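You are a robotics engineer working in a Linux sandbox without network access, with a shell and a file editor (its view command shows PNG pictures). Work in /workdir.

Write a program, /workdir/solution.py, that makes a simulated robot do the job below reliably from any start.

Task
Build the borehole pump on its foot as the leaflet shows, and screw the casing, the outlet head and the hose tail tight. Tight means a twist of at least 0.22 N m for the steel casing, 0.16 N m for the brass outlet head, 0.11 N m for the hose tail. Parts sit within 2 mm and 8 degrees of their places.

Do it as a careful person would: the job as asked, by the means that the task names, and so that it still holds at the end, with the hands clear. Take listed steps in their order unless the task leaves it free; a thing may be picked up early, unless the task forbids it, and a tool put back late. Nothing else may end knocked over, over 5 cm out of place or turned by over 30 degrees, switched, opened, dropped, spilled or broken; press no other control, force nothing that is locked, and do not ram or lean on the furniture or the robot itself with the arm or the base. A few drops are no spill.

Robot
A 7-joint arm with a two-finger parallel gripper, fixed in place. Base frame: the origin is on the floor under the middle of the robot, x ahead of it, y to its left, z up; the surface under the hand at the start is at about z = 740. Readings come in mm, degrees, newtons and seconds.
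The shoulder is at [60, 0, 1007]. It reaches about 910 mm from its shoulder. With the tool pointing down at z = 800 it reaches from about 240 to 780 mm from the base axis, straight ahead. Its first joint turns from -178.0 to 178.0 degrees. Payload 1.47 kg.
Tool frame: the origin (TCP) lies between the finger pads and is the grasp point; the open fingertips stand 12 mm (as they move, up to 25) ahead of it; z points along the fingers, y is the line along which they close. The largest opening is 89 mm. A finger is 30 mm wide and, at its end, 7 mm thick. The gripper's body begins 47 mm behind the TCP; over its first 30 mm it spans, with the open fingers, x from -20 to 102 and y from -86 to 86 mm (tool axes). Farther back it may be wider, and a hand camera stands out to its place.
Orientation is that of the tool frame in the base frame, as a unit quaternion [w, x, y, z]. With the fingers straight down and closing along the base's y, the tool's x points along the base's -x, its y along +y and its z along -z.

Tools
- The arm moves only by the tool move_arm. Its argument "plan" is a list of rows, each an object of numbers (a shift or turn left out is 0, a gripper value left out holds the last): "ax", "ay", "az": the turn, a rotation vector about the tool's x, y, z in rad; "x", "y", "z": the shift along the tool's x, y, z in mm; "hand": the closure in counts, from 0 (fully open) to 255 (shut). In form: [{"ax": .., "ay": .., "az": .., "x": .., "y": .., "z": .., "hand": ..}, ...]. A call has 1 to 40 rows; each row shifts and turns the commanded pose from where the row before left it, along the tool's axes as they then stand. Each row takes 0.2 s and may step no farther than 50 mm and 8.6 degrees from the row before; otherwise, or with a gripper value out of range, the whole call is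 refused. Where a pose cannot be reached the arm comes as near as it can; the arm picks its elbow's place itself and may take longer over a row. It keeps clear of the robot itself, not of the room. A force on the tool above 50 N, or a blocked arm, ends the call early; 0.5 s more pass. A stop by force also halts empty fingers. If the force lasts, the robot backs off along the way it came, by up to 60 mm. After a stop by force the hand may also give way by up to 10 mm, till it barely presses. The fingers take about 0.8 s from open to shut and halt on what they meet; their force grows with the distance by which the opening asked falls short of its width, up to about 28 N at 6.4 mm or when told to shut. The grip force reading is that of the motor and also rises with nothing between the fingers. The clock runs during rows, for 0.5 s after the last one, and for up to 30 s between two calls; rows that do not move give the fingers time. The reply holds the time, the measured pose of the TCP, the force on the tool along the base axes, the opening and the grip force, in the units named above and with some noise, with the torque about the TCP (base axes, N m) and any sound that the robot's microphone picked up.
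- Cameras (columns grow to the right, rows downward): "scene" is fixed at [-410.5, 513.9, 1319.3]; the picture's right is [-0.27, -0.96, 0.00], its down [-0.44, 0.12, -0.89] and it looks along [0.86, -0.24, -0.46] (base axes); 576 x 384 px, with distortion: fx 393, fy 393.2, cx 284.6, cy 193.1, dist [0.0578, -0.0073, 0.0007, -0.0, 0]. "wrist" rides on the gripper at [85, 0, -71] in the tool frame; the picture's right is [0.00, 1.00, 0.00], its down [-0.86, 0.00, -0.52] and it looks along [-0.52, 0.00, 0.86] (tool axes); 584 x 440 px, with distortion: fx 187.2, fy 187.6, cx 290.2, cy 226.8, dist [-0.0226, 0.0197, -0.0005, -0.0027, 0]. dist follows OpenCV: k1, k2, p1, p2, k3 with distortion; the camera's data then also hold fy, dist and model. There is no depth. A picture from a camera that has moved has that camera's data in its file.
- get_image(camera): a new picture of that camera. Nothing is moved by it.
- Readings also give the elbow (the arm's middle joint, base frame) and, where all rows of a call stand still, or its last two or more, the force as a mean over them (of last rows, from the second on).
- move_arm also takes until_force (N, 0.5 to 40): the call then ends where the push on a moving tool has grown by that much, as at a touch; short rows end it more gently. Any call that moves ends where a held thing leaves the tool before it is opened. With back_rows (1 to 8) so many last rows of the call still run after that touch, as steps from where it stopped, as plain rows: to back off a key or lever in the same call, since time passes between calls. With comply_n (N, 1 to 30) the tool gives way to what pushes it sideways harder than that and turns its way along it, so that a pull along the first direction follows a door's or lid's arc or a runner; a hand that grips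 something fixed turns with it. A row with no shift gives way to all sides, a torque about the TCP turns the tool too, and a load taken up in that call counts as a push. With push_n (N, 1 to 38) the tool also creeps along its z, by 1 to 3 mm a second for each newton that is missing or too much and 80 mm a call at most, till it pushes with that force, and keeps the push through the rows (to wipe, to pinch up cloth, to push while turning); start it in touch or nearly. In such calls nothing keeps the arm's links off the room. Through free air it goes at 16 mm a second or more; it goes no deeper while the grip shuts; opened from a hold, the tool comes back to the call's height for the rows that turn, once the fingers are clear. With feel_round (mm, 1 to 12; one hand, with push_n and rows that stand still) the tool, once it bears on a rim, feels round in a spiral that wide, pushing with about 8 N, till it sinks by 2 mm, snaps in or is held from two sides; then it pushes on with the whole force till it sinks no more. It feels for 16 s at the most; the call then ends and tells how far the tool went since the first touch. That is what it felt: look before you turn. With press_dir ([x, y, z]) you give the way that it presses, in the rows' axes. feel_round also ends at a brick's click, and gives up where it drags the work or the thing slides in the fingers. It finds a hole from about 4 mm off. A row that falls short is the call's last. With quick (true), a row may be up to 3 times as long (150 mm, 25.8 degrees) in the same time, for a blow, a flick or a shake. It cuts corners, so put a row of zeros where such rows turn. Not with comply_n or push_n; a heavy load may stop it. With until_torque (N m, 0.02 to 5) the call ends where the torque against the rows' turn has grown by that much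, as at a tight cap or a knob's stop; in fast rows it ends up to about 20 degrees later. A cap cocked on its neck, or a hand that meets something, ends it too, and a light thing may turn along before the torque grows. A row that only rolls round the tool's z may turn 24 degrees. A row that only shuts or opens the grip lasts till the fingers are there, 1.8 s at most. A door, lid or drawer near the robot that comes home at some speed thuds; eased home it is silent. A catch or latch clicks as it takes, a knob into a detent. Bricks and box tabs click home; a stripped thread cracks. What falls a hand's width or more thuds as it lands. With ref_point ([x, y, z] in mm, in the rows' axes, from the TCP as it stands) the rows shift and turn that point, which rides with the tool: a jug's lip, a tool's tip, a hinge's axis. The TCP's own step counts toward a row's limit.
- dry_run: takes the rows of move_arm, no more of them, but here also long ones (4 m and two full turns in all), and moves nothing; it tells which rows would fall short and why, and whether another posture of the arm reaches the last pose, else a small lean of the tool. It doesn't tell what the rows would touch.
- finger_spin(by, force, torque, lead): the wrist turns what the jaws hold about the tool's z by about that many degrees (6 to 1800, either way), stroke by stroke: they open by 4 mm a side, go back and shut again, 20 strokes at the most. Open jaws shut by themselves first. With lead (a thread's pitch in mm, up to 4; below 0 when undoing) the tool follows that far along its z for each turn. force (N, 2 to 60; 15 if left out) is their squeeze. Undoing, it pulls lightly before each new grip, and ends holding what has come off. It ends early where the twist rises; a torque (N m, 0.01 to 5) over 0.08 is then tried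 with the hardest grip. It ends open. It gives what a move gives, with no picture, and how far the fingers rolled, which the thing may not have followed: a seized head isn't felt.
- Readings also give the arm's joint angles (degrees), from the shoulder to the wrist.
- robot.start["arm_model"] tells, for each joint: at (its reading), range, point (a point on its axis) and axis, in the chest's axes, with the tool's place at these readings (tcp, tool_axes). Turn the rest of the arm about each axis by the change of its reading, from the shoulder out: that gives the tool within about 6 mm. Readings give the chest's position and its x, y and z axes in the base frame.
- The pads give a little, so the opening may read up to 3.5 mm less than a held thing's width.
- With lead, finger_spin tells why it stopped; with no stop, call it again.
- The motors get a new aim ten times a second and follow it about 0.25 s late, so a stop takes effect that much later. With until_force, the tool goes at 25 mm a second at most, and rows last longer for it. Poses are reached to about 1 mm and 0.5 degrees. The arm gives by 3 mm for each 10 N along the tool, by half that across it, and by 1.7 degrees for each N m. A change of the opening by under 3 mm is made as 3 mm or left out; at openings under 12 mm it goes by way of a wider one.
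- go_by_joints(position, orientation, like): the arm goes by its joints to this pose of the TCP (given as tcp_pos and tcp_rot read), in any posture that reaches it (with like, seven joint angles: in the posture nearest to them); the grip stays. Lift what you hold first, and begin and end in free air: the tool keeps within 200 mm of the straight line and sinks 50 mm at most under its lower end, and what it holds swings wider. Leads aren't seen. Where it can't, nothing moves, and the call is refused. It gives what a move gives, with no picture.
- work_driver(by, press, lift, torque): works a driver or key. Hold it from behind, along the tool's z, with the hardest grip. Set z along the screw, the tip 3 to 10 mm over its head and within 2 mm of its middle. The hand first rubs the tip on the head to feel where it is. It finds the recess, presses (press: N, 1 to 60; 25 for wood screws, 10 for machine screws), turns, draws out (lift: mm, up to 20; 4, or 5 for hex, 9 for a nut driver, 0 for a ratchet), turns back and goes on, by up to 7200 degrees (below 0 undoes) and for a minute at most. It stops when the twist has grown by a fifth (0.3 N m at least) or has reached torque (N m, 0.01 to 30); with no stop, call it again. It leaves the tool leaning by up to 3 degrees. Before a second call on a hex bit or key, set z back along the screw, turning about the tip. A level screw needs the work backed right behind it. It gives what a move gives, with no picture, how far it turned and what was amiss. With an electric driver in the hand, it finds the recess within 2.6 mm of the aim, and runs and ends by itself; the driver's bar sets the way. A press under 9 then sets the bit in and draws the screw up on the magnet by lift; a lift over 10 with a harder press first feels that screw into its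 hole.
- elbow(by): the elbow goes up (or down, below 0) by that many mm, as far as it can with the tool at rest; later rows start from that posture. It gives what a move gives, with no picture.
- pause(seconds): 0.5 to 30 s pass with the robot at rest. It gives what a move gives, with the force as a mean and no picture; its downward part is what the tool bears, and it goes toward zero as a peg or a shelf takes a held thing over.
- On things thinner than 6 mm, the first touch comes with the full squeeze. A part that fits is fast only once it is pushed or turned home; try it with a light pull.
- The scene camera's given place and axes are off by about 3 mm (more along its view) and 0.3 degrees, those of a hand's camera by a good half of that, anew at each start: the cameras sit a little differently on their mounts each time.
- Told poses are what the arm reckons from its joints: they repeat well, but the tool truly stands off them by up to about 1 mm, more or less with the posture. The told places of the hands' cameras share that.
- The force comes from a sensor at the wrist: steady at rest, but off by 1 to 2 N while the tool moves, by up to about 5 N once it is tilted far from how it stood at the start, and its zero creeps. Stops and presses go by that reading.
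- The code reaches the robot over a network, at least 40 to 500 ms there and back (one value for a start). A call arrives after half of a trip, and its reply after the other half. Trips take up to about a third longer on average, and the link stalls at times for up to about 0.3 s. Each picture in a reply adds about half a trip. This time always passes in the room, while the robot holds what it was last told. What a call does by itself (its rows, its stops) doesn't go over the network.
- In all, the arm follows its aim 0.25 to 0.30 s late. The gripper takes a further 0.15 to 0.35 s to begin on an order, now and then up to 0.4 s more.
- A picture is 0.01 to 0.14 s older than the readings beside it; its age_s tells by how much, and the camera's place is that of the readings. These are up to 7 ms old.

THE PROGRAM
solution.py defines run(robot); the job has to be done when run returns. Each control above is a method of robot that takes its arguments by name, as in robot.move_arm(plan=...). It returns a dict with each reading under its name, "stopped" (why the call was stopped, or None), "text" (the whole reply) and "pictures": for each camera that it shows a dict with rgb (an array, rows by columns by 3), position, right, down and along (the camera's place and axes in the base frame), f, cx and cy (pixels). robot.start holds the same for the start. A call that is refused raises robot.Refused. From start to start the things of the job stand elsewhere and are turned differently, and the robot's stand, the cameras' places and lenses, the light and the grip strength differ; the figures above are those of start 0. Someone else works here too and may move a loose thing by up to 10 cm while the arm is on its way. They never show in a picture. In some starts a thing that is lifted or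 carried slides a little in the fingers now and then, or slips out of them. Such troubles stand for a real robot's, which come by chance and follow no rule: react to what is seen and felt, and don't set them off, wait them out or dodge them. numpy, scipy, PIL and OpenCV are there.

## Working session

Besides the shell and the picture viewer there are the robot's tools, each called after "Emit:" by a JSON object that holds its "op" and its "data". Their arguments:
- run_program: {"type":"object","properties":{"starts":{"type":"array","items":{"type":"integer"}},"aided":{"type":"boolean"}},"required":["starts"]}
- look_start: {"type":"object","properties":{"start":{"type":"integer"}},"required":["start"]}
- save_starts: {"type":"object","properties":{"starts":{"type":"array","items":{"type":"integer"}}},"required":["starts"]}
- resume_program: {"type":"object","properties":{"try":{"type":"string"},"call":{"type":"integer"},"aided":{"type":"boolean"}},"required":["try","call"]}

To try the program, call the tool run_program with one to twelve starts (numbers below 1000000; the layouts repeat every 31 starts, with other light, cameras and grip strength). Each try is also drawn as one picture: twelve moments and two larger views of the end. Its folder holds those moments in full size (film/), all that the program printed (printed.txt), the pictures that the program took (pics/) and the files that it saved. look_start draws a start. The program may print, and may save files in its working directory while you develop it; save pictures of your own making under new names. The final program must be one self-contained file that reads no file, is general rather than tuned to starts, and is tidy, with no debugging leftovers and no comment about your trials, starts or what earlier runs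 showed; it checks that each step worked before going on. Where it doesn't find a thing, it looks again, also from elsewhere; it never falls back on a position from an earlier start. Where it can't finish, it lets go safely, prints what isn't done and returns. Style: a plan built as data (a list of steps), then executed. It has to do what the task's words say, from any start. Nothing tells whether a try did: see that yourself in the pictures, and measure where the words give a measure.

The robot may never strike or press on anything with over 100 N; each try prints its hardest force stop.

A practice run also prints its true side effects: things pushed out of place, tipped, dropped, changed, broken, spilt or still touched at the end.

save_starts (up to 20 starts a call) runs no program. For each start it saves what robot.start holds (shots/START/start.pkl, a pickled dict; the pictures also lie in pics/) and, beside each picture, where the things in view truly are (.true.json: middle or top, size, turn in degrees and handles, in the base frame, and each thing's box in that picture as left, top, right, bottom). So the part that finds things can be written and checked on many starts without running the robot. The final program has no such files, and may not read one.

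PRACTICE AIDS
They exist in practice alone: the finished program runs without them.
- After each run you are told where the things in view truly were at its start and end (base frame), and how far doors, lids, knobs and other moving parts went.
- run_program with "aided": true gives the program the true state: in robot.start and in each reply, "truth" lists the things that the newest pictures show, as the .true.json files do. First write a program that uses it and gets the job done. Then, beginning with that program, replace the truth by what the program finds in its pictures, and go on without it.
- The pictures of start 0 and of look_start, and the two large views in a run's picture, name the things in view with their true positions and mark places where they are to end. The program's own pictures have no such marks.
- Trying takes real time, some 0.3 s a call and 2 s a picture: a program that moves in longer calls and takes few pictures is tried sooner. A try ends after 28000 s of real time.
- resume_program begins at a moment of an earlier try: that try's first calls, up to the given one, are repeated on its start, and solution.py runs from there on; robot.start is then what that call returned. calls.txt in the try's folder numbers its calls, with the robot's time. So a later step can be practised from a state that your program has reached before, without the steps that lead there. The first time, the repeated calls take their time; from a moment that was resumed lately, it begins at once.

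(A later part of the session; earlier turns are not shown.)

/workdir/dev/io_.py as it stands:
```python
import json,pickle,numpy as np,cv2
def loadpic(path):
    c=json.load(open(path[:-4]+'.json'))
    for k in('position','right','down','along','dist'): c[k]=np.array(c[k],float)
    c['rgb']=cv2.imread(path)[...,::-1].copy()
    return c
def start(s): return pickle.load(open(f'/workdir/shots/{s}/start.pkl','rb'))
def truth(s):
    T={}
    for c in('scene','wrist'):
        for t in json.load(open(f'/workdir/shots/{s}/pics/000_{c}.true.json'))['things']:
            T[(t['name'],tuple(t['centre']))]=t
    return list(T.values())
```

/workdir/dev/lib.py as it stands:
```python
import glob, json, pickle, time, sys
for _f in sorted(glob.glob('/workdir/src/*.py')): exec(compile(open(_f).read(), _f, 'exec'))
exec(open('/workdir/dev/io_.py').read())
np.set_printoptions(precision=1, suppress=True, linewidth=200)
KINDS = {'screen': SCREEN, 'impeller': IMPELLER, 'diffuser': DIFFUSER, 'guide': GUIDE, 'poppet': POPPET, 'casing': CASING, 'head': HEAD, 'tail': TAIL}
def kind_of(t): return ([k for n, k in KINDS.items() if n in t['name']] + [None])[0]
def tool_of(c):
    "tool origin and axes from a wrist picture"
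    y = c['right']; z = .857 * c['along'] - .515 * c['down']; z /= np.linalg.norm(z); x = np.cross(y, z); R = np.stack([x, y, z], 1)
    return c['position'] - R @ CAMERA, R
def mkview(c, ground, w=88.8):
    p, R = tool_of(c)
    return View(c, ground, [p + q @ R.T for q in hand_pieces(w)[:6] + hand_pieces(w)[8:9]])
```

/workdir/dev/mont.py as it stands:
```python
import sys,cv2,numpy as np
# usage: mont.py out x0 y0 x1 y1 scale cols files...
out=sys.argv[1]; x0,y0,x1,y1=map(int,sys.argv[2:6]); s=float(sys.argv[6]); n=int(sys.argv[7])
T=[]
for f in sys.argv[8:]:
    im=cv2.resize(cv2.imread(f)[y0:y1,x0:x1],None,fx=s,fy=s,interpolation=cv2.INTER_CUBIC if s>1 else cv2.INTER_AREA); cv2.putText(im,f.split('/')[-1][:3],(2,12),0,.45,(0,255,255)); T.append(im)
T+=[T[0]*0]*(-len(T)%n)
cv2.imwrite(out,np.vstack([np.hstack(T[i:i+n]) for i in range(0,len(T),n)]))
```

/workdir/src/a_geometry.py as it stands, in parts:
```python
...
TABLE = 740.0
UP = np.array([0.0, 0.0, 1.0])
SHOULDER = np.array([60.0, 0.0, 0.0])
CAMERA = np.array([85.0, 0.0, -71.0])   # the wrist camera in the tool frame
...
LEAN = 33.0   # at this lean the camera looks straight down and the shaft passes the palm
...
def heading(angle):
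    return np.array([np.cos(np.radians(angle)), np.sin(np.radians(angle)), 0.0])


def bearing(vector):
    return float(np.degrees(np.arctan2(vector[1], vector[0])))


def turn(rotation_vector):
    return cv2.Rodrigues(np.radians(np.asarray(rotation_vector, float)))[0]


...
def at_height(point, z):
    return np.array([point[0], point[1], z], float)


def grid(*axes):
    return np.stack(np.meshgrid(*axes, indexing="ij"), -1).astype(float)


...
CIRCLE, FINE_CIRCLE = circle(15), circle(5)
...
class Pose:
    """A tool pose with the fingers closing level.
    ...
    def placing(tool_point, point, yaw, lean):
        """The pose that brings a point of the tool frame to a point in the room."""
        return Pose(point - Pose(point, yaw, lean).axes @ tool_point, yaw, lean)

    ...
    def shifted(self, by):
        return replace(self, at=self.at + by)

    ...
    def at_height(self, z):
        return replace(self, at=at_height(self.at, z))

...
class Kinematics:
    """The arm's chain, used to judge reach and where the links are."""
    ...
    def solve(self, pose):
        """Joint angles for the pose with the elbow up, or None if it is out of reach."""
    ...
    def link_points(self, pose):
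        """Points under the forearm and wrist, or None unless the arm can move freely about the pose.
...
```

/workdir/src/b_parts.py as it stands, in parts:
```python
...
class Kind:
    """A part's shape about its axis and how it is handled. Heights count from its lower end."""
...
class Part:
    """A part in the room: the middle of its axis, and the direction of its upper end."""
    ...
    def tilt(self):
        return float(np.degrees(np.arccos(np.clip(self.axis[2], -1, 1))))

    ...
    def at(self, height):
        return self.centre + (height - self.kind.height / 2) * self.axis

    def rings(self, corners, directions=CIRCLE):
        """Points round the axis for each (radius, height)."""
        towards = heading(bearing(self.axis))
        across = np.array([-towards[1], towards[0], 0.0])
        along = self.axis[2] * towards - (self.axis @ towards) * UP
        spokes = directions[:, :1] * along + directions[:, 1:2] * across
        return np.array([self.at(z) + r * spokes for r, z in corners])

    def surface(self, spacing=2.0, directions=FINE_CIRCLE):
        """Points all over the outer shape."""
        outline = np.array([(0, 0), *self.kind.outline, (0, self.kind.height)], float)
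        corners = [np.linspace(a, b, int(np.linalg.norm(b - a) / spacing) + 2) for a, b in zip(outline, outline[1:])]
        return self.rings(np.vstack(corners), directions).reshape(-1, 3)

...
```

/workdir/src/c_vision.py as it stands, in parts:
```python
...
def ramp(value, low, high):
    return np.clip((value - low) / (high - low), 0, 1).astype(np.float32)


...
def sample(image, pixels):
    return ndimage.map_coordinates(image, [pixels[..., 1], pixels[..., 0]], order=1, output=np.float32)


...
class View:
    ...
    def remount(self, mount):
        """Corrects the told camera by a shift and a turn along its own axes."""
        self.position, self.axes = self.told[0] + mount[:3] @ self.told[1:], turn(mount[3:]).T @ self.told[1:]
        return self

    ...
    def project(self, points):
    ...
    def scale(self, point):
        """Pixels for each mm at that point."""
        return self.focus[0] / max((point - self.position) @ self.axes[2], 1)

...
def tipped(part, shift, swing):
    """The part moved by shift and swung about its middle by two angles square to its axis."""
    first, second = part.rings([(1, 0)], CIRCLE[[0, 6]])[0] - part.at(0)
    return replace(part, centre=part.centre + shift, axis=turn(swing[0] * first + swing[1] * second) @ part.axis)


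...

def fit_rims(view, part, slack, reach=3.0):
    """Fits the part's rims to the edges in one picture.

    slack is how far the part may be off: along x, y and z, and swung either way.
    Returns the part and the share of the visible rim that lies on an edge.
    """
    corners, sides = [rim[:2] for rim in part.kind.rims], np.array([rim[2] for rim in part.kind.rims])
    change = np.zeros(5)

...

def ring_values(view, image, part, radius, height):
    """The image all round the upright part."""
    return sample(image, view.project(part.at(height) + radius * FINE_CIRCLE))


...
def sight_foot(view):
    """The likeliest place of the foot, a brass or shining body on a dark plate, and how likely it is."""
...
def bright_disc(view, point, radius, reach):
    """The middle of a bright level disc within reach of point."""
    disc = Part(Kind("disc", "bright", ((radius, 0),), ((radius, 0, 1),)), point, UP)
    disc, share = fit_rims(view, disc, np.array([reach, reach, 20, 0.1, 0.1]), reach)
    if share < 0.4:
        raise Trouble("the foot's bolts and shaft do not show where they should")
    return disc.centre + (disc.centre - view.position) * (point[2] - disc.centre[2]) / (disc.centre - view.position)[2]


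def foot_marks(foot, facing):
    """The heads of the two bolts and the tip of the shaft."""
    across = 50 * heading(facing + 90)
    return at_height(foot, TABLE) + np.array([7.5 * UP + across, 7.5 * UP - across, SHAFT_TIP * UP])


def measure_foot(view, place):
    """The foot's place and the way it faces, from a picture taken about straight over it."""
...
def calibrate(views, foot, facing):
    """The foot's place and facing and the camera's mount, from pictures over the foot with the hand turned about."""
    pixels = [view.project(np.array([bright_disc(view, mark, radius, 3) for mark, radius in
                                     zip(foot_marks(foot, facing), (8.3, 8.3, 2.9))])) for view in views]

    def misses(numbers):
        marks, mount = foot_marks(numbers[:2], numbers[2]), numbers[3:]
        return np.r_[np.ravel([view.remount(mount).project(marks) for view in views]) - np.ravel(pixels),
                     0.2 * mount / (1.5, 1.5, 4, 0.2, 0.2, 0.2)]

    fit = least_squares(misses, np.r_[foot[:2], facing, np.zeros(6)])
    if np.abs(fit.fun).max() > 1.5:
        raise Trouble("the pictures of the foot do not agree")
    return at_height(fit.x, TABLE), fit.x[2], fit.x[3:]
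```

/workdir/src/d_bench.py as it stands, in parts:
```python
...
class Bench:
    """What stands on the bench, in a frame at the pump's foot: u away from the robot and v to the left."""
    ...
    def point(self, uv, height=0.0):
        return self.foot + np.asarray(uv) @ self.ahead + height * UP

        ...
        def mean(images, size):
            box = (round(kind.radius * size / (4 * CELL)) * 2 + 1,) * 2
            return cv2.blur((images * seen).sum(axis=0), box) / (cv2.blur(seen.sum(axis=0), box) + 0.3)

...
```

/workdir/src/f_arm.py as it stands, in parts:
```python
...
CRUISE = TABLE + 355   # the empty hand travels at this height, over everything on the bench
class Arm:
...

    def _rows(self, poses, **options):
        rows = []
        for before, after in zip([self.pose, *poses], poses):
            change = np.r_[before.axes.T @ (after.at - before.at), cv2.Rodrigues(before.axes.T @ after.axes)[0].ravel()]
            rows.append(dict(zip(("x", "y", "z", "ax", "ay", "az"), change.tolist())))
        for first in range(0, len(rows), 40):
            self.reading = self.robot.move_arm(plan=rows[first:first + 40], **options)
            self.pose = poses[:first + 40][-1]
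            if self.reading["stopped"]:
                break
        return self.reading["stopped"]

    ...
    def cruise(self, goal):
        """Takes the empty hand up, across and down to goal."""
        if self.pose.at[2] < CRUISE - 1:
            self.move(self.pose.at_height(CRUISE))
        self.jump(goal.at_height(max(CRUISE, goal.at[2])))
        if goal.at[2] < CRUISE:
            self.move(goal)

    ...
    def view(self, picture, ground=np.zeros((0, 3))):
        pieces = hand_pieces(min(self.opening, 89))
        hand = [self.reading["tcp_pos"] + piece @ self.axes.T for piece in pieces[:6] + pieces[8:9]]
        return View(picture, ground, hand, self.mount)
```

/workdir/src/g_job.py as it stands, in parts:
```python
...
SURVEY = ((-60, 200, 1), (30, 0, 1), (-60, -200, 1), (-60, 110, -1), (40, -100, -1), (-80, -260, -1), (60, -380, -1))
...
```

Emit:
{"op": "run_program", "data": {"starts": [33,46,48,49,51,59]}}

```text
start 33: the program crashed; ended at 25 s after 17 calls; force stops 0; side effects: none; picture: runs/022_start33/film.png
truly, at the start (base frame, mm): blue intake screen middle [546.0, 527.0, 751.0], turned -72.0 degrees; cream impeller middle [438.0, 661.0, 746.0], turned -52.0 degrees; black diffuser middle [637.0, 463.0, 751.0], turned 160.0 degrees; cream impeller middle [428.0, 328.0, 746.0], turned -72.0 degrees; black diffuser middle [693.0, 139.0, 751.0], turned -98.0 degrees; cream impeller middle [280.0, 482.0, 746.0], turned -51.0 degrees; black diffuser middle [543.0, 168.0, 751.0], turned 75.0 degrees; cream impeller middle [366.0, 394.0, 746.0], turned -93.0 degrees; black diffuser middle [781.0, 336.0, 751.0], turned 57.0 degrees; cream impeller middle [461.0, 264.0, 746.0], turned 44.0 degrees; black diffuser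 middle [894.0, 249.0, 751.0], turned 89.0 degrees; green shaft guide middle [658.0, 318.0, 755.0], turned -176.0 degrees; red poppet middle [224.0, 539.0, 755.0], turned -131.0 degrees; steel casing middle [589.0, 253.0, 812.0], turned -105.0 degrees; brass outlet head middle [796.0, 182.0, 758.0], turned 142.0 degrees; hose tail middle [502.0, 335.0, 763.0], turned -139.0 degrees
truly, at the end (base frame, mm): blue intake screen middle [546.0, 527.0, 751.0], turned -72.0 degrees; cream impeller middle [438.0, 661.0, 746.0], turned -52.0 degrees; black diffuser middle [637.0, 463.0, 751.0], turned 160.0 degrees; cream impeller middle [428.0, 328.0, 746.0], turned -72.0 degrees; black diffuser middle [693.0, 139.0, 751.0], turned -98.0 degrees; cream impeller middle [280.0, 482.0, 746.0], turned -51.0 degrees; black diffuser middle [543.0, 168.0, 751.0], turned 75.0 degrees; cream impeller middle [366.0, 394.0, 746.0], turned -93.0 degrees; black diffuser middle [781.0, 336.0, 751.0], turned 57.0 degrees; cream impeller middle [461.0, 264.0, 746.0], turned 44.0 degrees; black diffuser middle [894.0, 249.0, 751.0], turned 89.0 degrees; green shaft guide middle [658.0, 318.0, 755.0], turned -176.0 degrees; red poppet middle [224.0, 539.0, 755.0], turned -131.0 degrees; steel casing middle [589.0, 253.0, 812.0], turned -105.0 degrees; brass outlet head middle [796.0, 182.0, 758.0], turned 142.0 degrees; hose tail middle [502.0, 335.0, 763.0], turned -139.0 degrees
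foot [551.43 396.34 740.  ] 44.88 [-0.08 -0.51  0.5  -0.19  0.08 -0.  ] [52.6, 18.7, -4.2, 105.7, -39.5, 44.8, 85.3] 17.1
Traceback (most recent call last):
  File "solution.py", line 914, in run
    job.survey([s.kind for s in PLAN]); print(len(b.parts), job.arm.reading['t'])
    ~~~~~~~~~~^^^^^^^^^^^^^^^^^^^^^^^^
  File "solution.py", line 907, in survey
    views = [self.look_down(self.bench.point((u, v)), 460, self.bench.facing + 80 * side) for u, v, side in SURVEY]
             ~~~~~~~~~~~~~~^^^^^^^^^^^^^^^^^^^^^^^^^^^^^^^^^^^^^^^^^^^^^^^^^^^^^^^^^^^^^^
  File "solution.py", line 877, in look_down
    self.arm.cruise(Pose.placing(CAMERA, at_height(place, TABLE + height), yaw, LEAN))
    ~~~~~~~~~~~~~~~^^^^^^^^^^^^^^^^^^^^^^^^^^^^^^^^^^^^^^^^^^^^^^^^^^^^^^^^^^^^^^^^^^^
  File "solution.py", line 847, in cruise
    self.jump(goal.at_height(max(CRUISE, goal.at[2])))
    ~~~~~~~~~^^^^^^^^^^^^^^^^^^^^^^^^^^^^^^^^^^^^^^^^^
  File "solution.py", line 831, in jump
    raise Trouble("a pose is out of reach")
<run_path>.Trouble: a pose is out of reach

start 46: the program ran to its end; ended at 52 s after 35 calls; force stops 0; side effects: none; picture: runs/022_start46/film.png
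truly, at the start (base frame, mm): blue intake screen middle [311.0, 688.0, 751.0], turned -62.0 degrees; cream impeller middle [189.0, 480.0, 746.0], turned 135.0 degrees; black diffuser middle [380.0, 215.0, 751.0], turned -158.0 degrees; cream impeller middle [212.0, 545.0, 746.0], turned -20.0 degrees; black diffuser middle [595.0, 297.0, 751.0], turned 146.0 degrees; cream impeller middle [343.0, 497.0, 746.0], turned 5.0 degrees; black diffuser middle [604.0, 171.0, 751.0], turned -93.0 degrees; cream impeller middle [287.0, 449.0, 746.0], turned -126.0 degrees; black diffuser middle [503.0, 142.0, 751.0], turned -112.0 degrees; cream impeller middle [425.0, 479.0, 746.0], turned -62.0 degrees; black diffuser middle [502.0, 436.0, 751.0], turned 31.0 degrees; green shaft guide middle [297.0, 285.0, 755.0], turned 101.0 degrees; red poppet middle [499.0, 345.0, 755.0], turned -124.0 degrees; steel casing middle [491.0, 263.0, 812.0], turned 163.0 degrees; brass outlet head middle [746.0, 199.0, 758.0], turned 166.0 degrees; hose tail middle [378.0, 334.0, 763.0], turned -119.0 degrees
truly, at the end (base frame, mm): blue intake screen middle [311.0, 688.0, 751.0], turned -62.0 degrees; cream impeller middle [189.0, 480.0, 746.0], turned 135.0 degrees; black diffuser middle [380.0, 215.0, 751.0], turned -158.0 degrees; cream impeller middle [212.0, 545.0, 746.0], turned -20.0 degrees; black diffuser middle [595.0, 297.0, 751.0], turned 146.0 degrees; cream impeller middle [343.0, 497.0, 746.0], turned 5.0 degrees; black diffuser middle [604.0, 171.0, 751.0], turned -93.0 degrees; cream impeller middle [287.0, 449.0, 746.0], turned -126.0 degrees; black diffuser middle [503.0, 142.0, 751.0], turned -112.0 degrees; cream impeller middle [425.0, 479.0, 746.0], turned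 -62.0 degrees; black diffuser middle [502.0, 436.0, 751.0], turned 31.0 degrees; green shaft guide middle [297.0, 285.0, 755.0], turned 101.0 degrees; red poppet middle [499.0, 345.0, 755.0], turned -124.0 degrees; steel casing middle [491.0, 263.0, 812.0], turned 163.0 degrees; brass outlet head middle [746.0, 199.0, 758.0], turned 166.0 degrees; hose tail middle [378.0, 334.0, 763.0], turned -119.0 degrees
foot [409.78 396.89 740.  ] 44.95 [ 0.04  1.17  1.92 -0.09  0.08 -0.  ] [57.1, 1.1, 3.2, 127.9, -44.4, 42.8, 92.3] 16.7
16 52.1

start 48: the program crashed; ended at 29 s after 20 calls; force stops 0; side effects: none; picture: runs/022_start48/film.png
truly, at the start (base frame, mm): blue intake screen middle [477.0, 510.0, 751.0], turned -133.0 degrees; cream impeller middle [392.0, 334.0, 746.0], turned -92.0 degrees; black diffuser middle [287.0, 371.0, 751.0], turned 123.0 degrees; cream impeller middle [210.0, 525.0, 746.0], turned 95.0 degrees; black diffuser middle [690.0, 303.0, 751.0], turned 44.0 degrees; cream impeller middle [261.0, 574.0, 746.0], turned -143.0 degrees; black diffuser middle [647.0, 360.0, 751.0], turned -144.0 degrees; cream impeller middle [492.0, 275.0, 746.0], turned -88.0 degrees; black diffuser middle [613.0, 35.0, 751.0], turned 38.0 degrees; cream impeller middle [460.0, 660.0, 746.0], turned 123.0 degrees; black diffuser middle [412.0, 234.0, 751.0], turned -169.0 degrees; green shaft guide middle [575.0, 227.0, 755.0], turned -22.0 degrees; red poppet middle [334.0, 427.0, 755.0], turned 107.0 degrees; steel casing middle [899.0, 291.0, 812.0], turned 42.0 degrees; brass outlet head middle [870.0, 131.0, 758.0], turned 26.0 degrees; hose tail middle [549.0, 473.0, 763.0], turned -127.0 degrees
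truly, at the end (base frame, mm): blue intake screen middle [477.0, 510.0, 751.0], turned -133.0 degrees; cream impeller middle [392.0, 334.0, 746.0], turned -92.0 degrees; black diffuser middle [287.0, 371.0, 751.0], turned 123.0 degrees; cream impeller middle [210.0, 525.0, 746.0], turned 95.0 degrees; black diffuser middle [690.0, 303.0, 751.0], turned 44.0 degrees; cream impeller middle [261.0, 574.0, 746.0], turned -143.0 degrees; black diffuser middle [647.0, 360.0, 751.0], turned -144.0 degrees; cream impeller middle [492.0, 275.0, 746.0], turned -88.0 degrees; black diffuser middle [613.0, 35.0, 751.0], turned 38.0 degrees; cream impeller middle [460.0, 660.0, 746.0], turned 123.0 degrees; black diffuser middle [412.0, 234.0, 751.0], turned -169.0 degrees; green shaft guide middle [575.0, 227.0, 755.0], turned -22.0 degrees; red poppet middle [334.0, 427.0, 755.0], turned 107.0 degrees; steel casing middle [899.0, 291.0, 812.0], turned 42.0 degrees; brass outlet head middle [870.0, 131.0, 758.0], turned 26.0 degrees; hose tail middle [549.0, 473.0, 763.0], turned -127.0 degrees
foot [516.22 361.21 740.  ] 44.98 [ 0.11  1.12  0.2  -0.13 -0.05  0.  ] [50.1, 10.3, -1.1, 116.9, -43.2, 43.6, 89.8] 16.9
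Traceback (most recent call last):
  File "solution.py", line 914, in run
    job.survey([s.kind for s in PLAN]); print(len(b.parts), job.arm.reading['t'])
    ~~~~~~~~~~^^^^^^^^^^^^^^^^^^^^^^^^
  File "solution.py", line 907, in survey
    views = [self.look_down(self.bench.point((u, v)), 460, self.bench.facing + 80 * side) for u, v, side in SURVEY]
             ~~~~~~~~~~~~~~^^^^^^^^^^^^^^^^^^^^^^^^^^^^^^^^^^^^^^^^^^^^^^^^^^^^^^^^^^^^^^
  File "solution.py", line 877, in look_down
    self.arm.cruise(Pose.placing(CAMERA, at_height(place, TABLE + height), yaw, LEAN))
    ~~~~~~~~~~~~~~~^^^^^^^^^^^^^^^^^^^^^^^^^^^^^^^^^^^^^^^^^^^^^^^^^^^^^^^^^^^^^^^^^^^
  File "solution.py", line 847, in cruise
    self.jump(goal.at_height(max(CRUISE, goal.at[2])))
    ~~~~~~~~~^^^^^^^^^^^^^^^^^^^^^^^^^^^^^^^^^^^^^^^^^
  File "solution.py", line 831, in jump
    raise Trouble("a pose is out of reach")
<run_path>.Trouble: a pose is out of reach

start 49: the program ran to its end; ended at 94 s after 63 calls; force stops 0; side effects: none; picture: runs/022_start49/film.png
truly, at the start (base frame, mm): blue intake screen middle [400.0, 421.0, 751.0], turned -98.0 degrees; cream impeller middle [429.0, 131.0, 746.0], turned 74.0 degrees; black diffuser middle [614.0, 272.0, 751.0], turned -92.0 degrees; cream impeller middle [304.0, 335.0, 745.0], turned -64.0 degrees; black diffuser middle [486.0, 81.0, 751.0], turned 137.0 degrees; cream impeller middle [501.0, 332.0, 746.0], turned -106.0 degrees; black diffuser middle [838.0, 273.0, 751.0], turned -141.0 degrees; cream impeller middle [373.0, 535.0, 746.0], turned -39.0 degrees; black diffuser middle [822.0, 134.0, 751.0], turned -134.0 degrees; cream impeller middle [384.0, 200.0, 746.0], turned -129.0 degrees; black diffuser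 middle [565.0, -14.0, 751.0], turned -63.0 degrees; green shaft guide middle [645.0, 18.0, 755.0], turned -138.0 degrees; red poppet middle [224.0, 275.0, 755.0], turned 93.0 degrees; steel casing middle [697.0, 132.0, 812.0], turned -48.0 degrees; brass outlet head middle [610.0, 151.0, 758.0], turned -45.0 degrees; hose tail middle [332.0, 350.0, 751.0], turned 51.0 degrees
truly, at the end (base frame, mm): blue intake screen middle [400.0, 421.0, 751.0], turned -98.0 degrees; cream impeller middle [429.0, 131.0, 746.0], turned 74.0 degrees; black diffuser middle [614.0, 272.0, 751.0], turned -92.0 degrees; cream impeller middle [304.0, 335.0, 745.0], turned -64.0 degrees; black diffuser middle [486.0, 81.0, 751.0], turned 137.0 degrees; cream impeller middle [501.0, 332.0, 746.0], turned -106.0 degrees; black diffuser middle [838.0, 273.0, 751.0], turned -141.0 degrees; cream impeller middle [373.0, 535.0, 746.0], turned -39.0 degrees; black diffuser middle [822.0, 134.0, 751.0], turned -134.0 degrees; cream impeller middle [384.0, 200.0, 746.0], turned -129.0 degrees; black diffuser middle [565.0, -14.0, 751.0], turned -63.0 degrees; green shaft guide middle [645.0, 18.0, 755.0], turned -138.0 degrees; red poppet middle [224.0, 275.0, 755.0], turned 93.0 degrees; steel casing middle [697.0, 132.0, 812.0], turned -48.0 degrees; brass outlet head middle [610.0, 151.0, 758.0], turned -45.0 degrees; hose tail middle [332.0, 350.0, 751.0], turned 51.0 degrees
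Looking on for the foot: the pictures of the foot do not agree
Looking on for the foot: the foot's bolts and shaft do not show where they should
foot [446.44 292.63 740.  ] 44.49 [ 2.7  -4.43  3.52 -1.07 -0.58  0.04] [45.1, -6.5, 5.5, 136.2, -44.4, 43.7, 95.0] 61.8
16 93.5

start 51: the program crashed; ended at 29 s after 20 calls; force stops 0; side effects: none; picture: runs/022_start51/film.png
truly, at the start (base frame, mm): blue intake screen middle [619.0, -160.0, 751.0], turned 100.0 degrees; cream impeller middle [397.0, 2.0, 746.0], turned -94.0 degrees; black diffuser middle [382.0, -325.0, 751.0], turned 89.0 degrees; cream impeller middle [432.0, -196.0, 746.0], turned -50.0 degrees; black diffuser middle [415.0, -405.0, 751.0], turned 176.0 degrees; cream impeller middle [738.0, 124.0, 746.0], turned -27.0 degrees; black diffuser middle [339.0, -191.0, 751.0], turned -11.0 degrees; cream impeller middle [360.0, -114.0, 746.0], turned 165.0 degrees; black diffuser middle [483.0, -318.0, 751.0], turned 89.0 degrees; cream impeller middle [391.0, 149.0, 746.0], turned 111.0 degrees; black diffuser middle [713.0, -432.0, 751.0], turned -10.0 degrees; green shaft guide middle [539.0, -471.0, 755.0], turned -169.0 degrees; red poppet middle [405.0, -29.0, 758.0], turned 30.0 degrees; steel casing middle [560.0, -566.0, 812.0], turned 61.0 degrees; brass outlet head middle [597.0, -283.0, 758.0], turned 10.0 degrees; hose tail middle [487.0, 65.0, 763.0], turned -62.0 degrees
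truly, at the end (base frame, mm): blue intake screen middle [619.0, -160.0, 751.0], turned 100.0 degrees; cream impeller middle [397.0, 2.0, 746.0], turned -94.0 degrees; black diffuser middle [382.0, -325.0, 751.0], turned 89.0 degrees; cream impeller middle [432.0, -196.0, 746.0], turned -50.0 degrees; black diffuser middle [415.0, -405.0, 751.0], turned 176.0 degrees; cream impeller middle [738.0, 124.0, 746.0], turned -27.0 degrees; black diffuser middle [339.0, -191.0, 751.0], turned -11.0 degrees; cream impeller middle [360.0, -114.0, 746.0], turned 165.0 degrees; black diffuser middle [483.0, -318.0, 751.0], turned 89.0 degrees; cream impeller middle [391.0, 149.0, 746.0], turned 111.0 degrees; black diffuser middle [713.0, -432.0, 751.0], turned -10.0 degrees; green shaft guide middle [539.0, -471.0, 755.0], turned -169.0 degrees; red poppet middle [405.0, -29.0, 758.0], turned 30.0 degrees; steel casing middle [560.0, -566.0, 812.0], turned 61.0 degrees; brass outlet head middle [597.0, -283.0, 758.0], turned 10.0 degrees; hose tail middle [487.0, 65.0, 763.0], turned -62.0 degrees
foot [ 520.45 -159.28  740.  ] -0.15 [-0.66  1.11  1.33 -0.09  0.32 -0.01] [-7.1, -6.1, 1.4, 135.9, -44.8, 43.6, 94.9] 18.5
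Traceback (most recent call last):
  File "solution.py", line 914, in run
    job.survey([s.kind for s in PLAN]); print(len(b.parts), job.arm.reading['t'])
    ~~~~~~~~~~^^^^^^^^^^^^^^^^^^^^^^^^
  File "solution.py", line 907, in survey
    views = [self.look_down(self.bench.point((u, v)), 460, self.bench.facing + 80 * side) for u, v, side in SURVEY]
             ~~~~~~~~~~~~~~^^^^^^^^^^^^^^^^^^^^^^^^^^^^^^^^^^^^^^^^^^^^^^^^^^^^^^^^^^^^^^
  File "solution.py", line 877, in look_down
    self.arm.cruise(Pose.placing(CAMERA, at_height(place, TABLE + height), yaw, LEAN))
    ~~~~~~~~~~~~~~~^^^^^^^^^^^^^^^^^^^^^^^^^^^^^^^^^^^^^^^^^^^^^^^^^^^^^^^^^^^^^^^^^^^
  File "solution.py", line 847, in cruise
    self.jump(goal.at_height(max(CRUISE, goal.at[2])))
    ~~~~~~~~~^^^^^^^^^^^^^^^^^^^^^^^^^^^^^^^^^^^^^^^^^
  File "solution.py", line 831, in jump
    raise Trouble("a pose is out of reach")
<run_path>.Trouble: a pose is out of reach

start 59: the program crashed; ended at 29 s after 20 calls; force stops 0; side effects: none; picture: runs/022_start59/film.png
truly, at the start (base frame, mm): blue intake screen middle [707.0, -112.0, 751.0], turned 14.0 degrees; cream impeller middle [455.0, -14.0, 746.0], turned -92.0 degrees; black diffuser middle [499.0, -87.0, 751.0], turned 22.0 degrees; cream impeller middle [688.0, -9.0, 746.0], turned 179.0 degrees; black diffuser middle [555.0, -169.0, 751.0], turned 135.0 degrees; cream impeller middle [544.0, 5.0, 745.0], turned -107.0 degrees; black diffuser middle [679.0, -281.0, 751.0], turned 170.0 degrees; cream impeller middle [565.0, 212.0, 746.0], turned 45.0 degrees; black diffuser middle [630.0, -463.0, 751.0], turned 81.0 degrees; cream impeller middle [504.0, 80.0, 746.0], turned -138.0 degrees; black diffuser middle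 [466.0, -221.0, 751.0], turned -73.0 degrees; green shaft guide middle [492.0, -318.0, 755.0], turned 180.0 degrees; red poppet middle [546.0, -6.0, 766.0], turned 147.0 degrees; steel casing middle [766.0, -472.0, 812.0], turned 137.0 degrees; brass outlet head middle [749.0, -367.0, 758.0], turned -171.0 degrees; hose tail middle [599.0, 98.0, 763.0], turned 129.0 degrees
truly, at the end (base frame, mm): blue intake screen middle [707.0, -112.0, 751.0], turned 14.0 degrees; cream impeller middle [455.0, -14.0, 746.0], turned -92.0 degrees; black diffuser middle [499.0, -87.0, 751.0], turned 22.0 degrees; cream impeller middle [688.0, -9.0, 746.0], turned 179.0 degrees; black diffuser middle [555.0, -169.0, 751.0], turned 135.0 degrees; cream impeller middle [544.0, 5.0, 745.0], turned -107.0 degrees; black diffuser middle [679.0, -281.0, 751.0], turned 170.0 degrees; cream impeller middle [565.0, 212.0, 746.0], turned 45.0 degrees; black diffuser middle [630.0, -463.0, 751.0], turned 81.0 degrees; cream impeller middle [504.0, 80.0, 746.0], turned -138.0 degrees; black diffuser middle [466.0, -221.0, 751.0], turned -73.0 degrees; green shaft guide middle [492.0, -318.0, 755.0], turned 180.0 degrees; red poppet middle [546.0, -6.0, 766.0], turned 147.0 degrees; steel casing middle [766.0, -472.0, 812.0], turned 137.0 degrees; brass outlet head middle [749.0, -367.0, 758.0], turned -171.0 degrees; hose tail middle [599.0, 98.0, 763.0], turned 129.0 degrees
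foot [ 620.1  -110.31  740.  ] -0.15 [ 0.28  1.19  3.85 -0.07  0.05  0.  ] [-14.7, 8.9, 15.3, 118.7, -46.0, 45.2, 92.3] 18.6
Traceback (most recent call last):
  File "solution.py", line 914, in run
    job.survey([s.kind for s in PLAN]); print(len(b.parts), job.arm.reading['t'])
    ~~~~~~~~~~^^^^^^^^^^^^^^^^^^^^^^^^
  File "solution.py", line 907, in survey
    views = [self.look_down(self.bench.point((u, v)), 460, self.bench.facing + 80 * side) for u, v, side in SURVEY]
             ~~~~~~~~~~~~~~^^^^^^^^^^^^^^^^^^^^^^^^^^^^^^^^^^^^^^^^^^^^^^^^^^^^^^^^^^^^^^
  File "solution.py", line 877, in look_down
    self.arm.cruise(Pose.placing(CAMERA, at_height(place, TABLE + height), yaw, LEAN))
    ~~~~~~~~~~~~~~~^^^^^^^^^^^^^^^^^^^^^^^^^^^^^^^^^^^^^^^^^^^^^^^^^^^^^^^^^^^^^^^^^^^
  File "solution.py", line 847, in cruise
    self.jump(goal.at_height(max(CRUISE, goal.at[2])))
    ~~~~~~~~~^^^^^^^^^^^^^^^^^^^^^^^^^^^^^^^^^^^^^^^^^
  File "solution.py", line 831, in jump
    raise Trouble("a pose is out of reach")
<run_path>.Trouble: a pose is out of reach
```

```bash
cd /workdir && p(){ ls runs/022_start$1/pics/*wrist.png | sed -n "$(($2+2))p"; }; python dev/mont.py tmp/a.png 240 195 340 275 4 4 $(p 49 0; p 49 1; p 49 2; p 49 3; p 51 1; p 51 2; p 33 1; p 33 2)
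```

```text
(no output)
```

View /workdir/tmp/a.png

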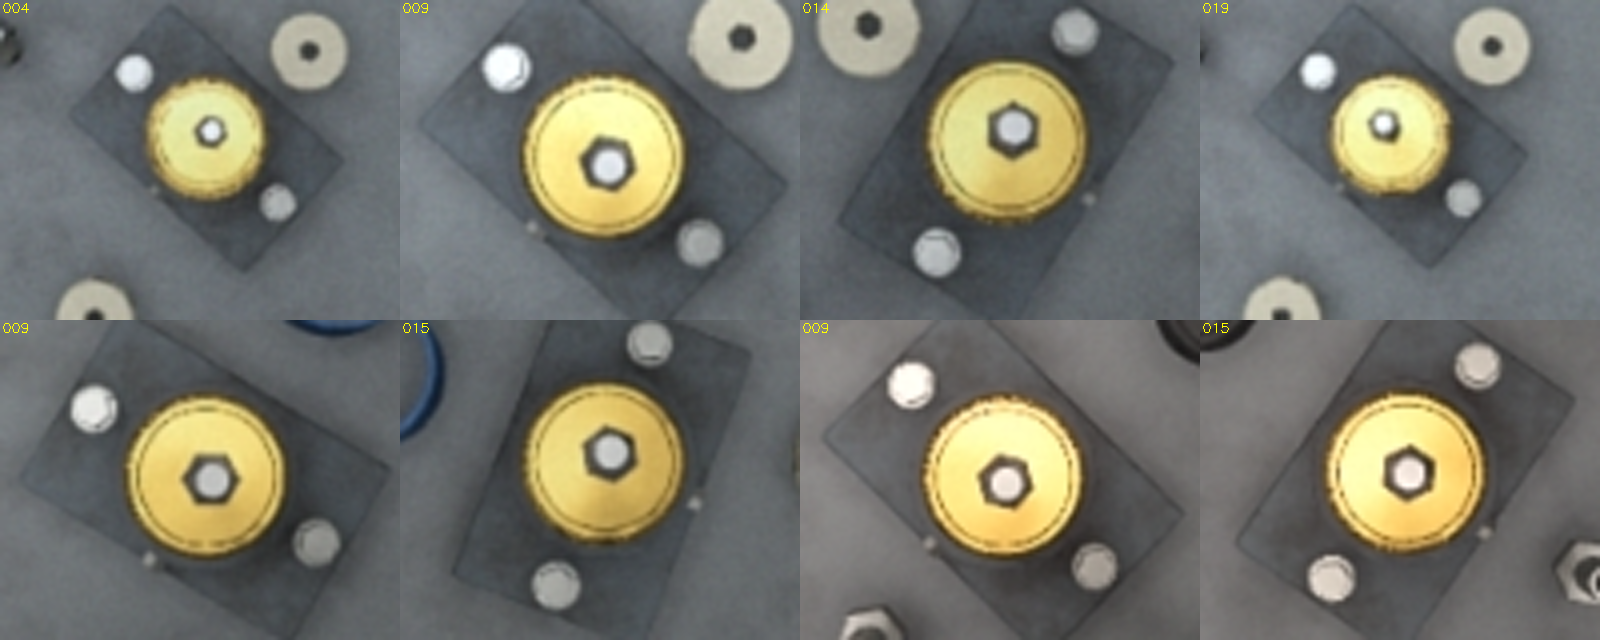

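```bash
cd /workdir && python - <<'E'
p='/workdir/src/c_vision.py'; s=open(p).read()
a=s.index('def fit_rims'); b=s.index('def ring_values')
s=s[:a]+'''def fit_rims(view, part, reach, rise=2.0, swing=1.0):
    """Fits the part's rims to the edges in one picture.

    The part may be off by reach across, by about rise in height and by about swing in tilt.
    Returns the part and the share of the visible rims that lies on an edge.
    """
    corners, sides = [rim[:2] for rim in part.kind.rims], np.repeat([rim[2] for rim in part.kind.rims], 72)
    image, slack = view.contrast[part.kind.colour], np.array([reach, reach, rise, swing, swing])

    def pixels(change):
        return view.project(tipped(part, change[:3], change[3:]).rings(corners, FINE_CIRCLE)).reshape(-1, 2)

    def edges(points):
        """How clearly the colour falls off across the rim at these pixels, and whether they are in sight."""
        visible = np.minimum(sample(view.clear, points + outward), sample(view.clear, points - outward)) > 0.99
        return visible * (sample(image, points - outward) - sample(image, points + outward)), visible

    rim = pixels(np.zeros(5)).reshape(-1, 72, 2)
    outward = (rim - rim.mean(axis=1, keepdims=True)).reshape(-1, 2)
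    outward *= (sides / np.linalg.norm(outward, axis=1))[:, None]
    steps = np.linspace(-reach, reach, 2 * int(reach * view.scale(part.centre)) + 3)
    shifts = grid(steps, steps, [0]).reshape(-1, 1, 3)
    drops, _ = edges(view.project(part.rings(corners, FINE_CIRCLE).reshape(-1, 3) + shifts))
    change = np.r_[shifts[np.sqrt(np.maximum(drops, 0)).sum(axis=1).argmax(), 0], 0, 0]
    for span in (3.5, 2.5, 1.5, 1.5):
        rim, steps = pixels(change), np.arange(-span, span + 0.01, 0.25)[:, None]
        drops, visible = edges(rim + steps[..., None] * outward)
        weight = np.maximum(drops, 0).astype(float) ** 8 * np.exp(-(steps / span) ** 2) + 1e-30
        found = (weight * steps).sum(axis=0) / weight.sum(axis=0)
        visible = visible[np.abs(steps - found).argmin(axis=0), np.arange(len(found))]
        trust = visible * ramp(drops.max(axis=0), 0.02, 0.08)
        slopes = np.stack([100 * ((pixels(change + step / 100) - rim) * outward).sum(axis=1)
                           for step in np.diag(slack)], axis=1)
        share = change / slack
        for tolerance in np.array([2, 1, 0.6, 0.5, 0.5]) * span:
            misses = found - slopes @ (share - change / slack)
            weighted = slopes.T * trust / (1 + (misses / tolerance) ** 2) ** 2
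            share = share + np.linalg.solve(weighted @ slopes + np.eye(5), weighted @ misses - share)
        change = share * slack
    on_edge = (np.abs(misses) < 0.7) & (trust > 0.5)
    return tipped(part, change[:3], change[3:]), on_edge.sum() / (visible.sum() + 10)


'''+s[b:]
s=s.replace("fit_rims(view, disc, np.array([reach, reach, 20, 0.1, 0.1]), reach)","fit_rims(view, disc, reach, rise=20)")
s=s.replace("bright_disc(view, mark, radius, 3)","bright_disc(view, mark, radius, 6)").replace("if np.abs(fit.fun).max() > 1.5","if np.abs(fit.fun).max() > 0.8")
open(p,'w').write(s)
p='/workdir/src/g_job.py'; s=open(p).read()
s=s.replace('''        self.arm.cruise(Pose.placing(CAMERA, at_height(place, TABLE + height), yaw, LEAN))
''','''        """A picture from that height over place, or from as near there as the arm reaches."""
        pose = Pose.placing(CAMERA, at_height(place, TABLE + height), yaw, LEAN)
        inward = -heading(bearing(place - SHOULDER))
        poses = (pose.shifted(by * inward) for by in sorted(range(-150, 300, 15), key=abs))
        self.arm.cruise(next((pose for pose in poses if self.arm.reaches(pose)), pose))
''')
open(p,'w').write(s)
p='/workdir/src/f_arm.py'; s=open(p).read()
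s=s.replace('''    def _rows(self''','''    def reaches(self, pose):
        return all(self.kinematics.link_points(at) is not None for at in (pose, pose.at_height(CRUISE)))

    def _rows(self''')
open(p,'w').write(s)
E
cat > tmp/f4.py <<'E'
exec(open('dev/lib.py').read())
np.set_printoptions(precision=2)
for s in (33,46,48,49,51,59):
    fs=sorted(glob.glob(f'runs/022_start{s}/pics/*wrist.png'))[1:]; Z=np.zeros((0,3))
    v=mkview(loadpic(fs[0]),Z); t=time.time(); f,fa=measure_foot(v,sight_foot(v)[1]); V=[mkview(loadpic(x),Z) for x in fs[1:3]]
    F,FA,m=calibrate(V,f,fa); mk=foot_marks(F,FA)
    res=[v.project(np.array([bright_disc(v,k,r,2) for k,r in zip(mk,(8.3,8.3,2.9))]))-v.project(mk) for v in V+[v.remount(m)]]
    print(s,f[:2],F[:2],'%.2f'%FA,m,'%.1f'%(time.time()-t),np.abs(res).max(axis=(1,2)))
E
python tmp/f4.py
cat > tmp/k2.py <<'E'
exec(open('dev/lib.py').read())
B=json.load(open('dev/bench.json')); K=Kinematics(start(3))
for H in (460,420):
  print(H)
  for s in (0,1,2,8,11,15,16,20,23,28):
    b=Bench(*B[str(s)]); o=[]
    for u,v,side in SURVEY:
        pl=b.point((u,v)); pose=Pose.placing(CAMERA, at_height(pl, TABLE + H), b.facing+80*side, LEAN); inward=-heading(bearing(pl-SHOULDER))
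        o.append(next((by for by in sorted(range(-150,300,15),key=abs) if all(K.link_points(q) is not None for q in (pose.shifted(by*inward),pose.shifted(by*inward).at_height(CRUISE)))),None))
    print(s,o)
E
python tmp/k2.py
```

```text
33 [550.74 397.44] [552.55 395.8 ] 44.91 [-0.3  -2.74  1.14 -0.54  0.27 -0.01] 0.6 [0.66 0.51 2.61]
460
0 [0, 0, 0, 0, 0, 0, 0]
1 [0, 0, 0, 0, 0, 0, 0]
2 [0, 30, 60, 0, 0, 0, 60]
8 [0, 30, 60, 0, 0, 0, 75]
11 [0, 15, 105, 0, 0, 0, 60]
15 [0, 0, 0, 0, 0, 0, 0]
16 [0, 0, 0, 0, 0, 0, 0]
20 [0, 0, 0, 0, 0, 0, 0]
23 [0, 0, 0, 0, 0, 0, 0]
28 [0, 0, 45, 0, 0, 0, 30]
420
0 [0, 0, 0, 0, 0, 0, 0]
1 [0, 0, 0, 0, 0, 0, 0]
2 [0, 30, 60, 0, 0, 0, 60]
8 [0, 30, 60, 0, 0, 0, 75]
11 [0, 15, 105, 0, 0, 0, 60]
15 [0, 0, 0, 0, 0, 0, 0]
16 [0, 0, 0, 0, 0, 0, 0]
20 [0, 0, 0, 0, 0, 0, 0]
23 [0, 0, 0, 0, 0, 0, 0]
28 [0, 0, 45, 0, 0, 0, 30]Traceback (most recent call last):
  File "/workdir/tmp/f4.py", line 5, in <module>
    v=mkview(loadpic(fs[0]),Z); t=time.time(); f,fa=measure_foot(v,sight_foot(v)[1]); V=[mkview(loadpic(x),Z) for x in fs[1:3]]
                                                    ~~~~~~~~~~~~^^^^^^^^^^^^^^^^^^^^
  File "/workdir/src/c_vision.py", line 271, in measure_foot
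    left, right = (bright_disc(view, mark, 8.3, 5) for mark in foot_marks(place, facing)[:2])
    ^^^^^^^^^^^
  File "/workdir/src/c_vision.py", line 271, in <genexpr>
    left, right = (bright_disc(view, mark, 8.3, 5) for mark in foot_marks(place, facing)[:2])
                   ~~~~~~~~~~~^^^^^^^^^^^^^^^^^^^^
  File "/workdir/src/c_vision.py", line 256, in bright_disc
    raise Trouble("the foot's bolts and shaft do not show where they should")
Trouble: the foot's bolts and shaft do not show where they should
```

```bash
cd /workdir && sed -i 's/np.sqrt(np.maximum(drops, 0)).sum(axis=1).argmax()/np.tanh(drops \/ 0.3).sum(axis=1).argmax()/' src/c_vision.py && cat > tmp/f5.py <<'E'
exec(open('dev/lib.py').read())
np.set_printoptions(precision=2)
fs=sorted(glob.glob(f'runs/022_start33/pics/*wrist.png'))[1:]; Z=np.zeros((0,3))
for f in fs[1:3]:
  v=mkview(loadpic(f),Z); mk=foot_marks(np.array([551.4,396.3]),45)
  for k,r in zip(mk,(8.3,8.3,2.9)):
    for reach in (2,6):
        p,sh=fit_rims(v,Part(Kind("disc","bright",((r,0),),((r,0,1),)),k,UP),reach,rise=20); print(v.project(p.centre)-v.project(k),'%.1f %.2f'%(p.centre[2]-k[2],sh),end=' | ')
    print()
E
python tmp/f5.py; python tmp/f4.py
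```

```text
[-0.45 -0.43] 4.6 0.88 | [-0.46 -0.43] 2.3 0.88 | 
[-0.21 -0.3 ] -2.4 0.88 | [-0.3 -0.3] -0.8 0.88 | 
[-1.13  0.73] 1.4 0.55 | [-0.76  0.48] -0.5 0.88 | 
[-0.22 -0.32] -1.0 0.88 | [-0.25 -0.37] -0.2 0.88 | 
[-0.02 -0.22] 1.1 0.88 | [ 0.09 -0.32] 0.7 0.88 | 
[-0.06 -0.08] -0.0 0.43 | [-0.25  0.03] -0.0 0.30 | 
33 [550.78 397.41] [551.52 395.96] 44.91 [ 0.43 -0.97  0.78 -0.29  0.04 -0.  ] 0.6 [1.55 0.18 3.39]Traceback (most recent call last):
  File "/workdir/tmp/f4.py", line 5, in <module>
    v=mkview(loadpic(fs[0]),Z); t=time.time(); f,fa=measure_foot(v,sight_foot(v)[1]); V=[mkview(loadpic(x),Z) for x in fs[1:3]]
                                                    ~~~~~~~~~~~~^^^^^^^^^^^^^^^^^^^^
  File "/workdir/src/c_vision.py", line 271, in measure_foot
    left, right = (bright_disc(view, mark, 8.3, 5) for mark in foot_marks(place, facing)[:2])
    ^^^^^^^^^^^
  File "/workdir/src/c_vision.py", line 271, in <genexpr>
    left, right = (bright_disc(view, mark, 8.3, 5) for mark in foot_marks(place, facing)[:2])
                   ~~~~~~~~~~~^^^^^^^^^^^^^^^^^^^^
  File "/workdir/src/c_vision.py", line 256, in bright_disc
    raise Trouble("the foot's bolts and shaft do not show where they should")
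Trouble: the foot's bolts and shaft do not show where they should
```

```bash
cd /workdir && python - <<'E'
p='/workdir/src/b_parts.py'; s=open(p).read()
a=s.index('        towards = heading(bearing(self.axis))'); b=s.index('    def surface')
s=s[:a]+'''        spokes = directions @ turn(self.tilt * heading(bearing(self.axis) + 90)).T
        corners = np.asarray(corners, float)[:, None]
        return self.at(corners[..., 1:]) + corners[..., :1] * spokes

'''+s[b:]
s=s.replace("return float(np.degrees(np.arccos(np.clip(self.axis[2], -1, 1))))","return float(np.degrees(np.arctan2(np.hypot(*self.axis[:2]), self.axis[2])))")
open(p,'w').write(s)
E
python tmp/f5.py; python tmp/f4.py
```

```text
[-0.46 -0.46] 10.5 0.88 | [-0.45 -0.45] 11.8 0.88 | 
[-0.3  -0.28] 1.1 0.88 | [-0.31 -0.29] 2.6 0.88 | 
[0.03 0.16] -13.4 0.88 | [0.03 0.16] -13.4 0.88 | 
[-0.26 -0.33] 11.5 0.88 | [-0.24 -0.36] 15.0 0.88 | 
[-0.02 -0.22] 6.1 0.88 | [-0.02 -0.21] 7.5 0.88 | 
[-0.35  0.11] -12.9 0.88 | [-0.35  0.11] -12.8 0.88 | 
33 [550.82 397.4 ] [551.44 396.35] 44.88 [-0.09 -0.51  0.51 -0.19  0.09 -0.  ] 0.9 [0.25 0.16 0.22]
46 [409.3  398.51] [409.78 396.89] 44.95 [ 0.04  1.17  1.9  -0.09  0.08 -0.  ] 0.5 [0.19 0.16 0.3 ]
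48 [516.35 362.88] [516.22 361.2 ] 44.97 [ 0.1   1.13  0.21 -0.13 -0.05  0.  ] 0.4 [0.1  0.1  0.34]
49 [445.06 292.95] [446.43 288.9 ] 44.54 [ 0.69  1.58  3.12 -0.2   0.11 -0.01] 0.4 [0.22 0.3  0.53]
51 [ 520.85 -156.93] [ 520.45 -159.28] -0.15 [-0.66  1.1   1.37 -0.1   0.33 -0.01] 0.5 [0.09 0.09 0.31]
59 [ 620.9  -108.91] [ 620.1  -110.31] -0.16 [ 0.28  1.19  3.87 -0.07  0.04  0.  ] 0.5 [0.12 0.12 0.29]
```

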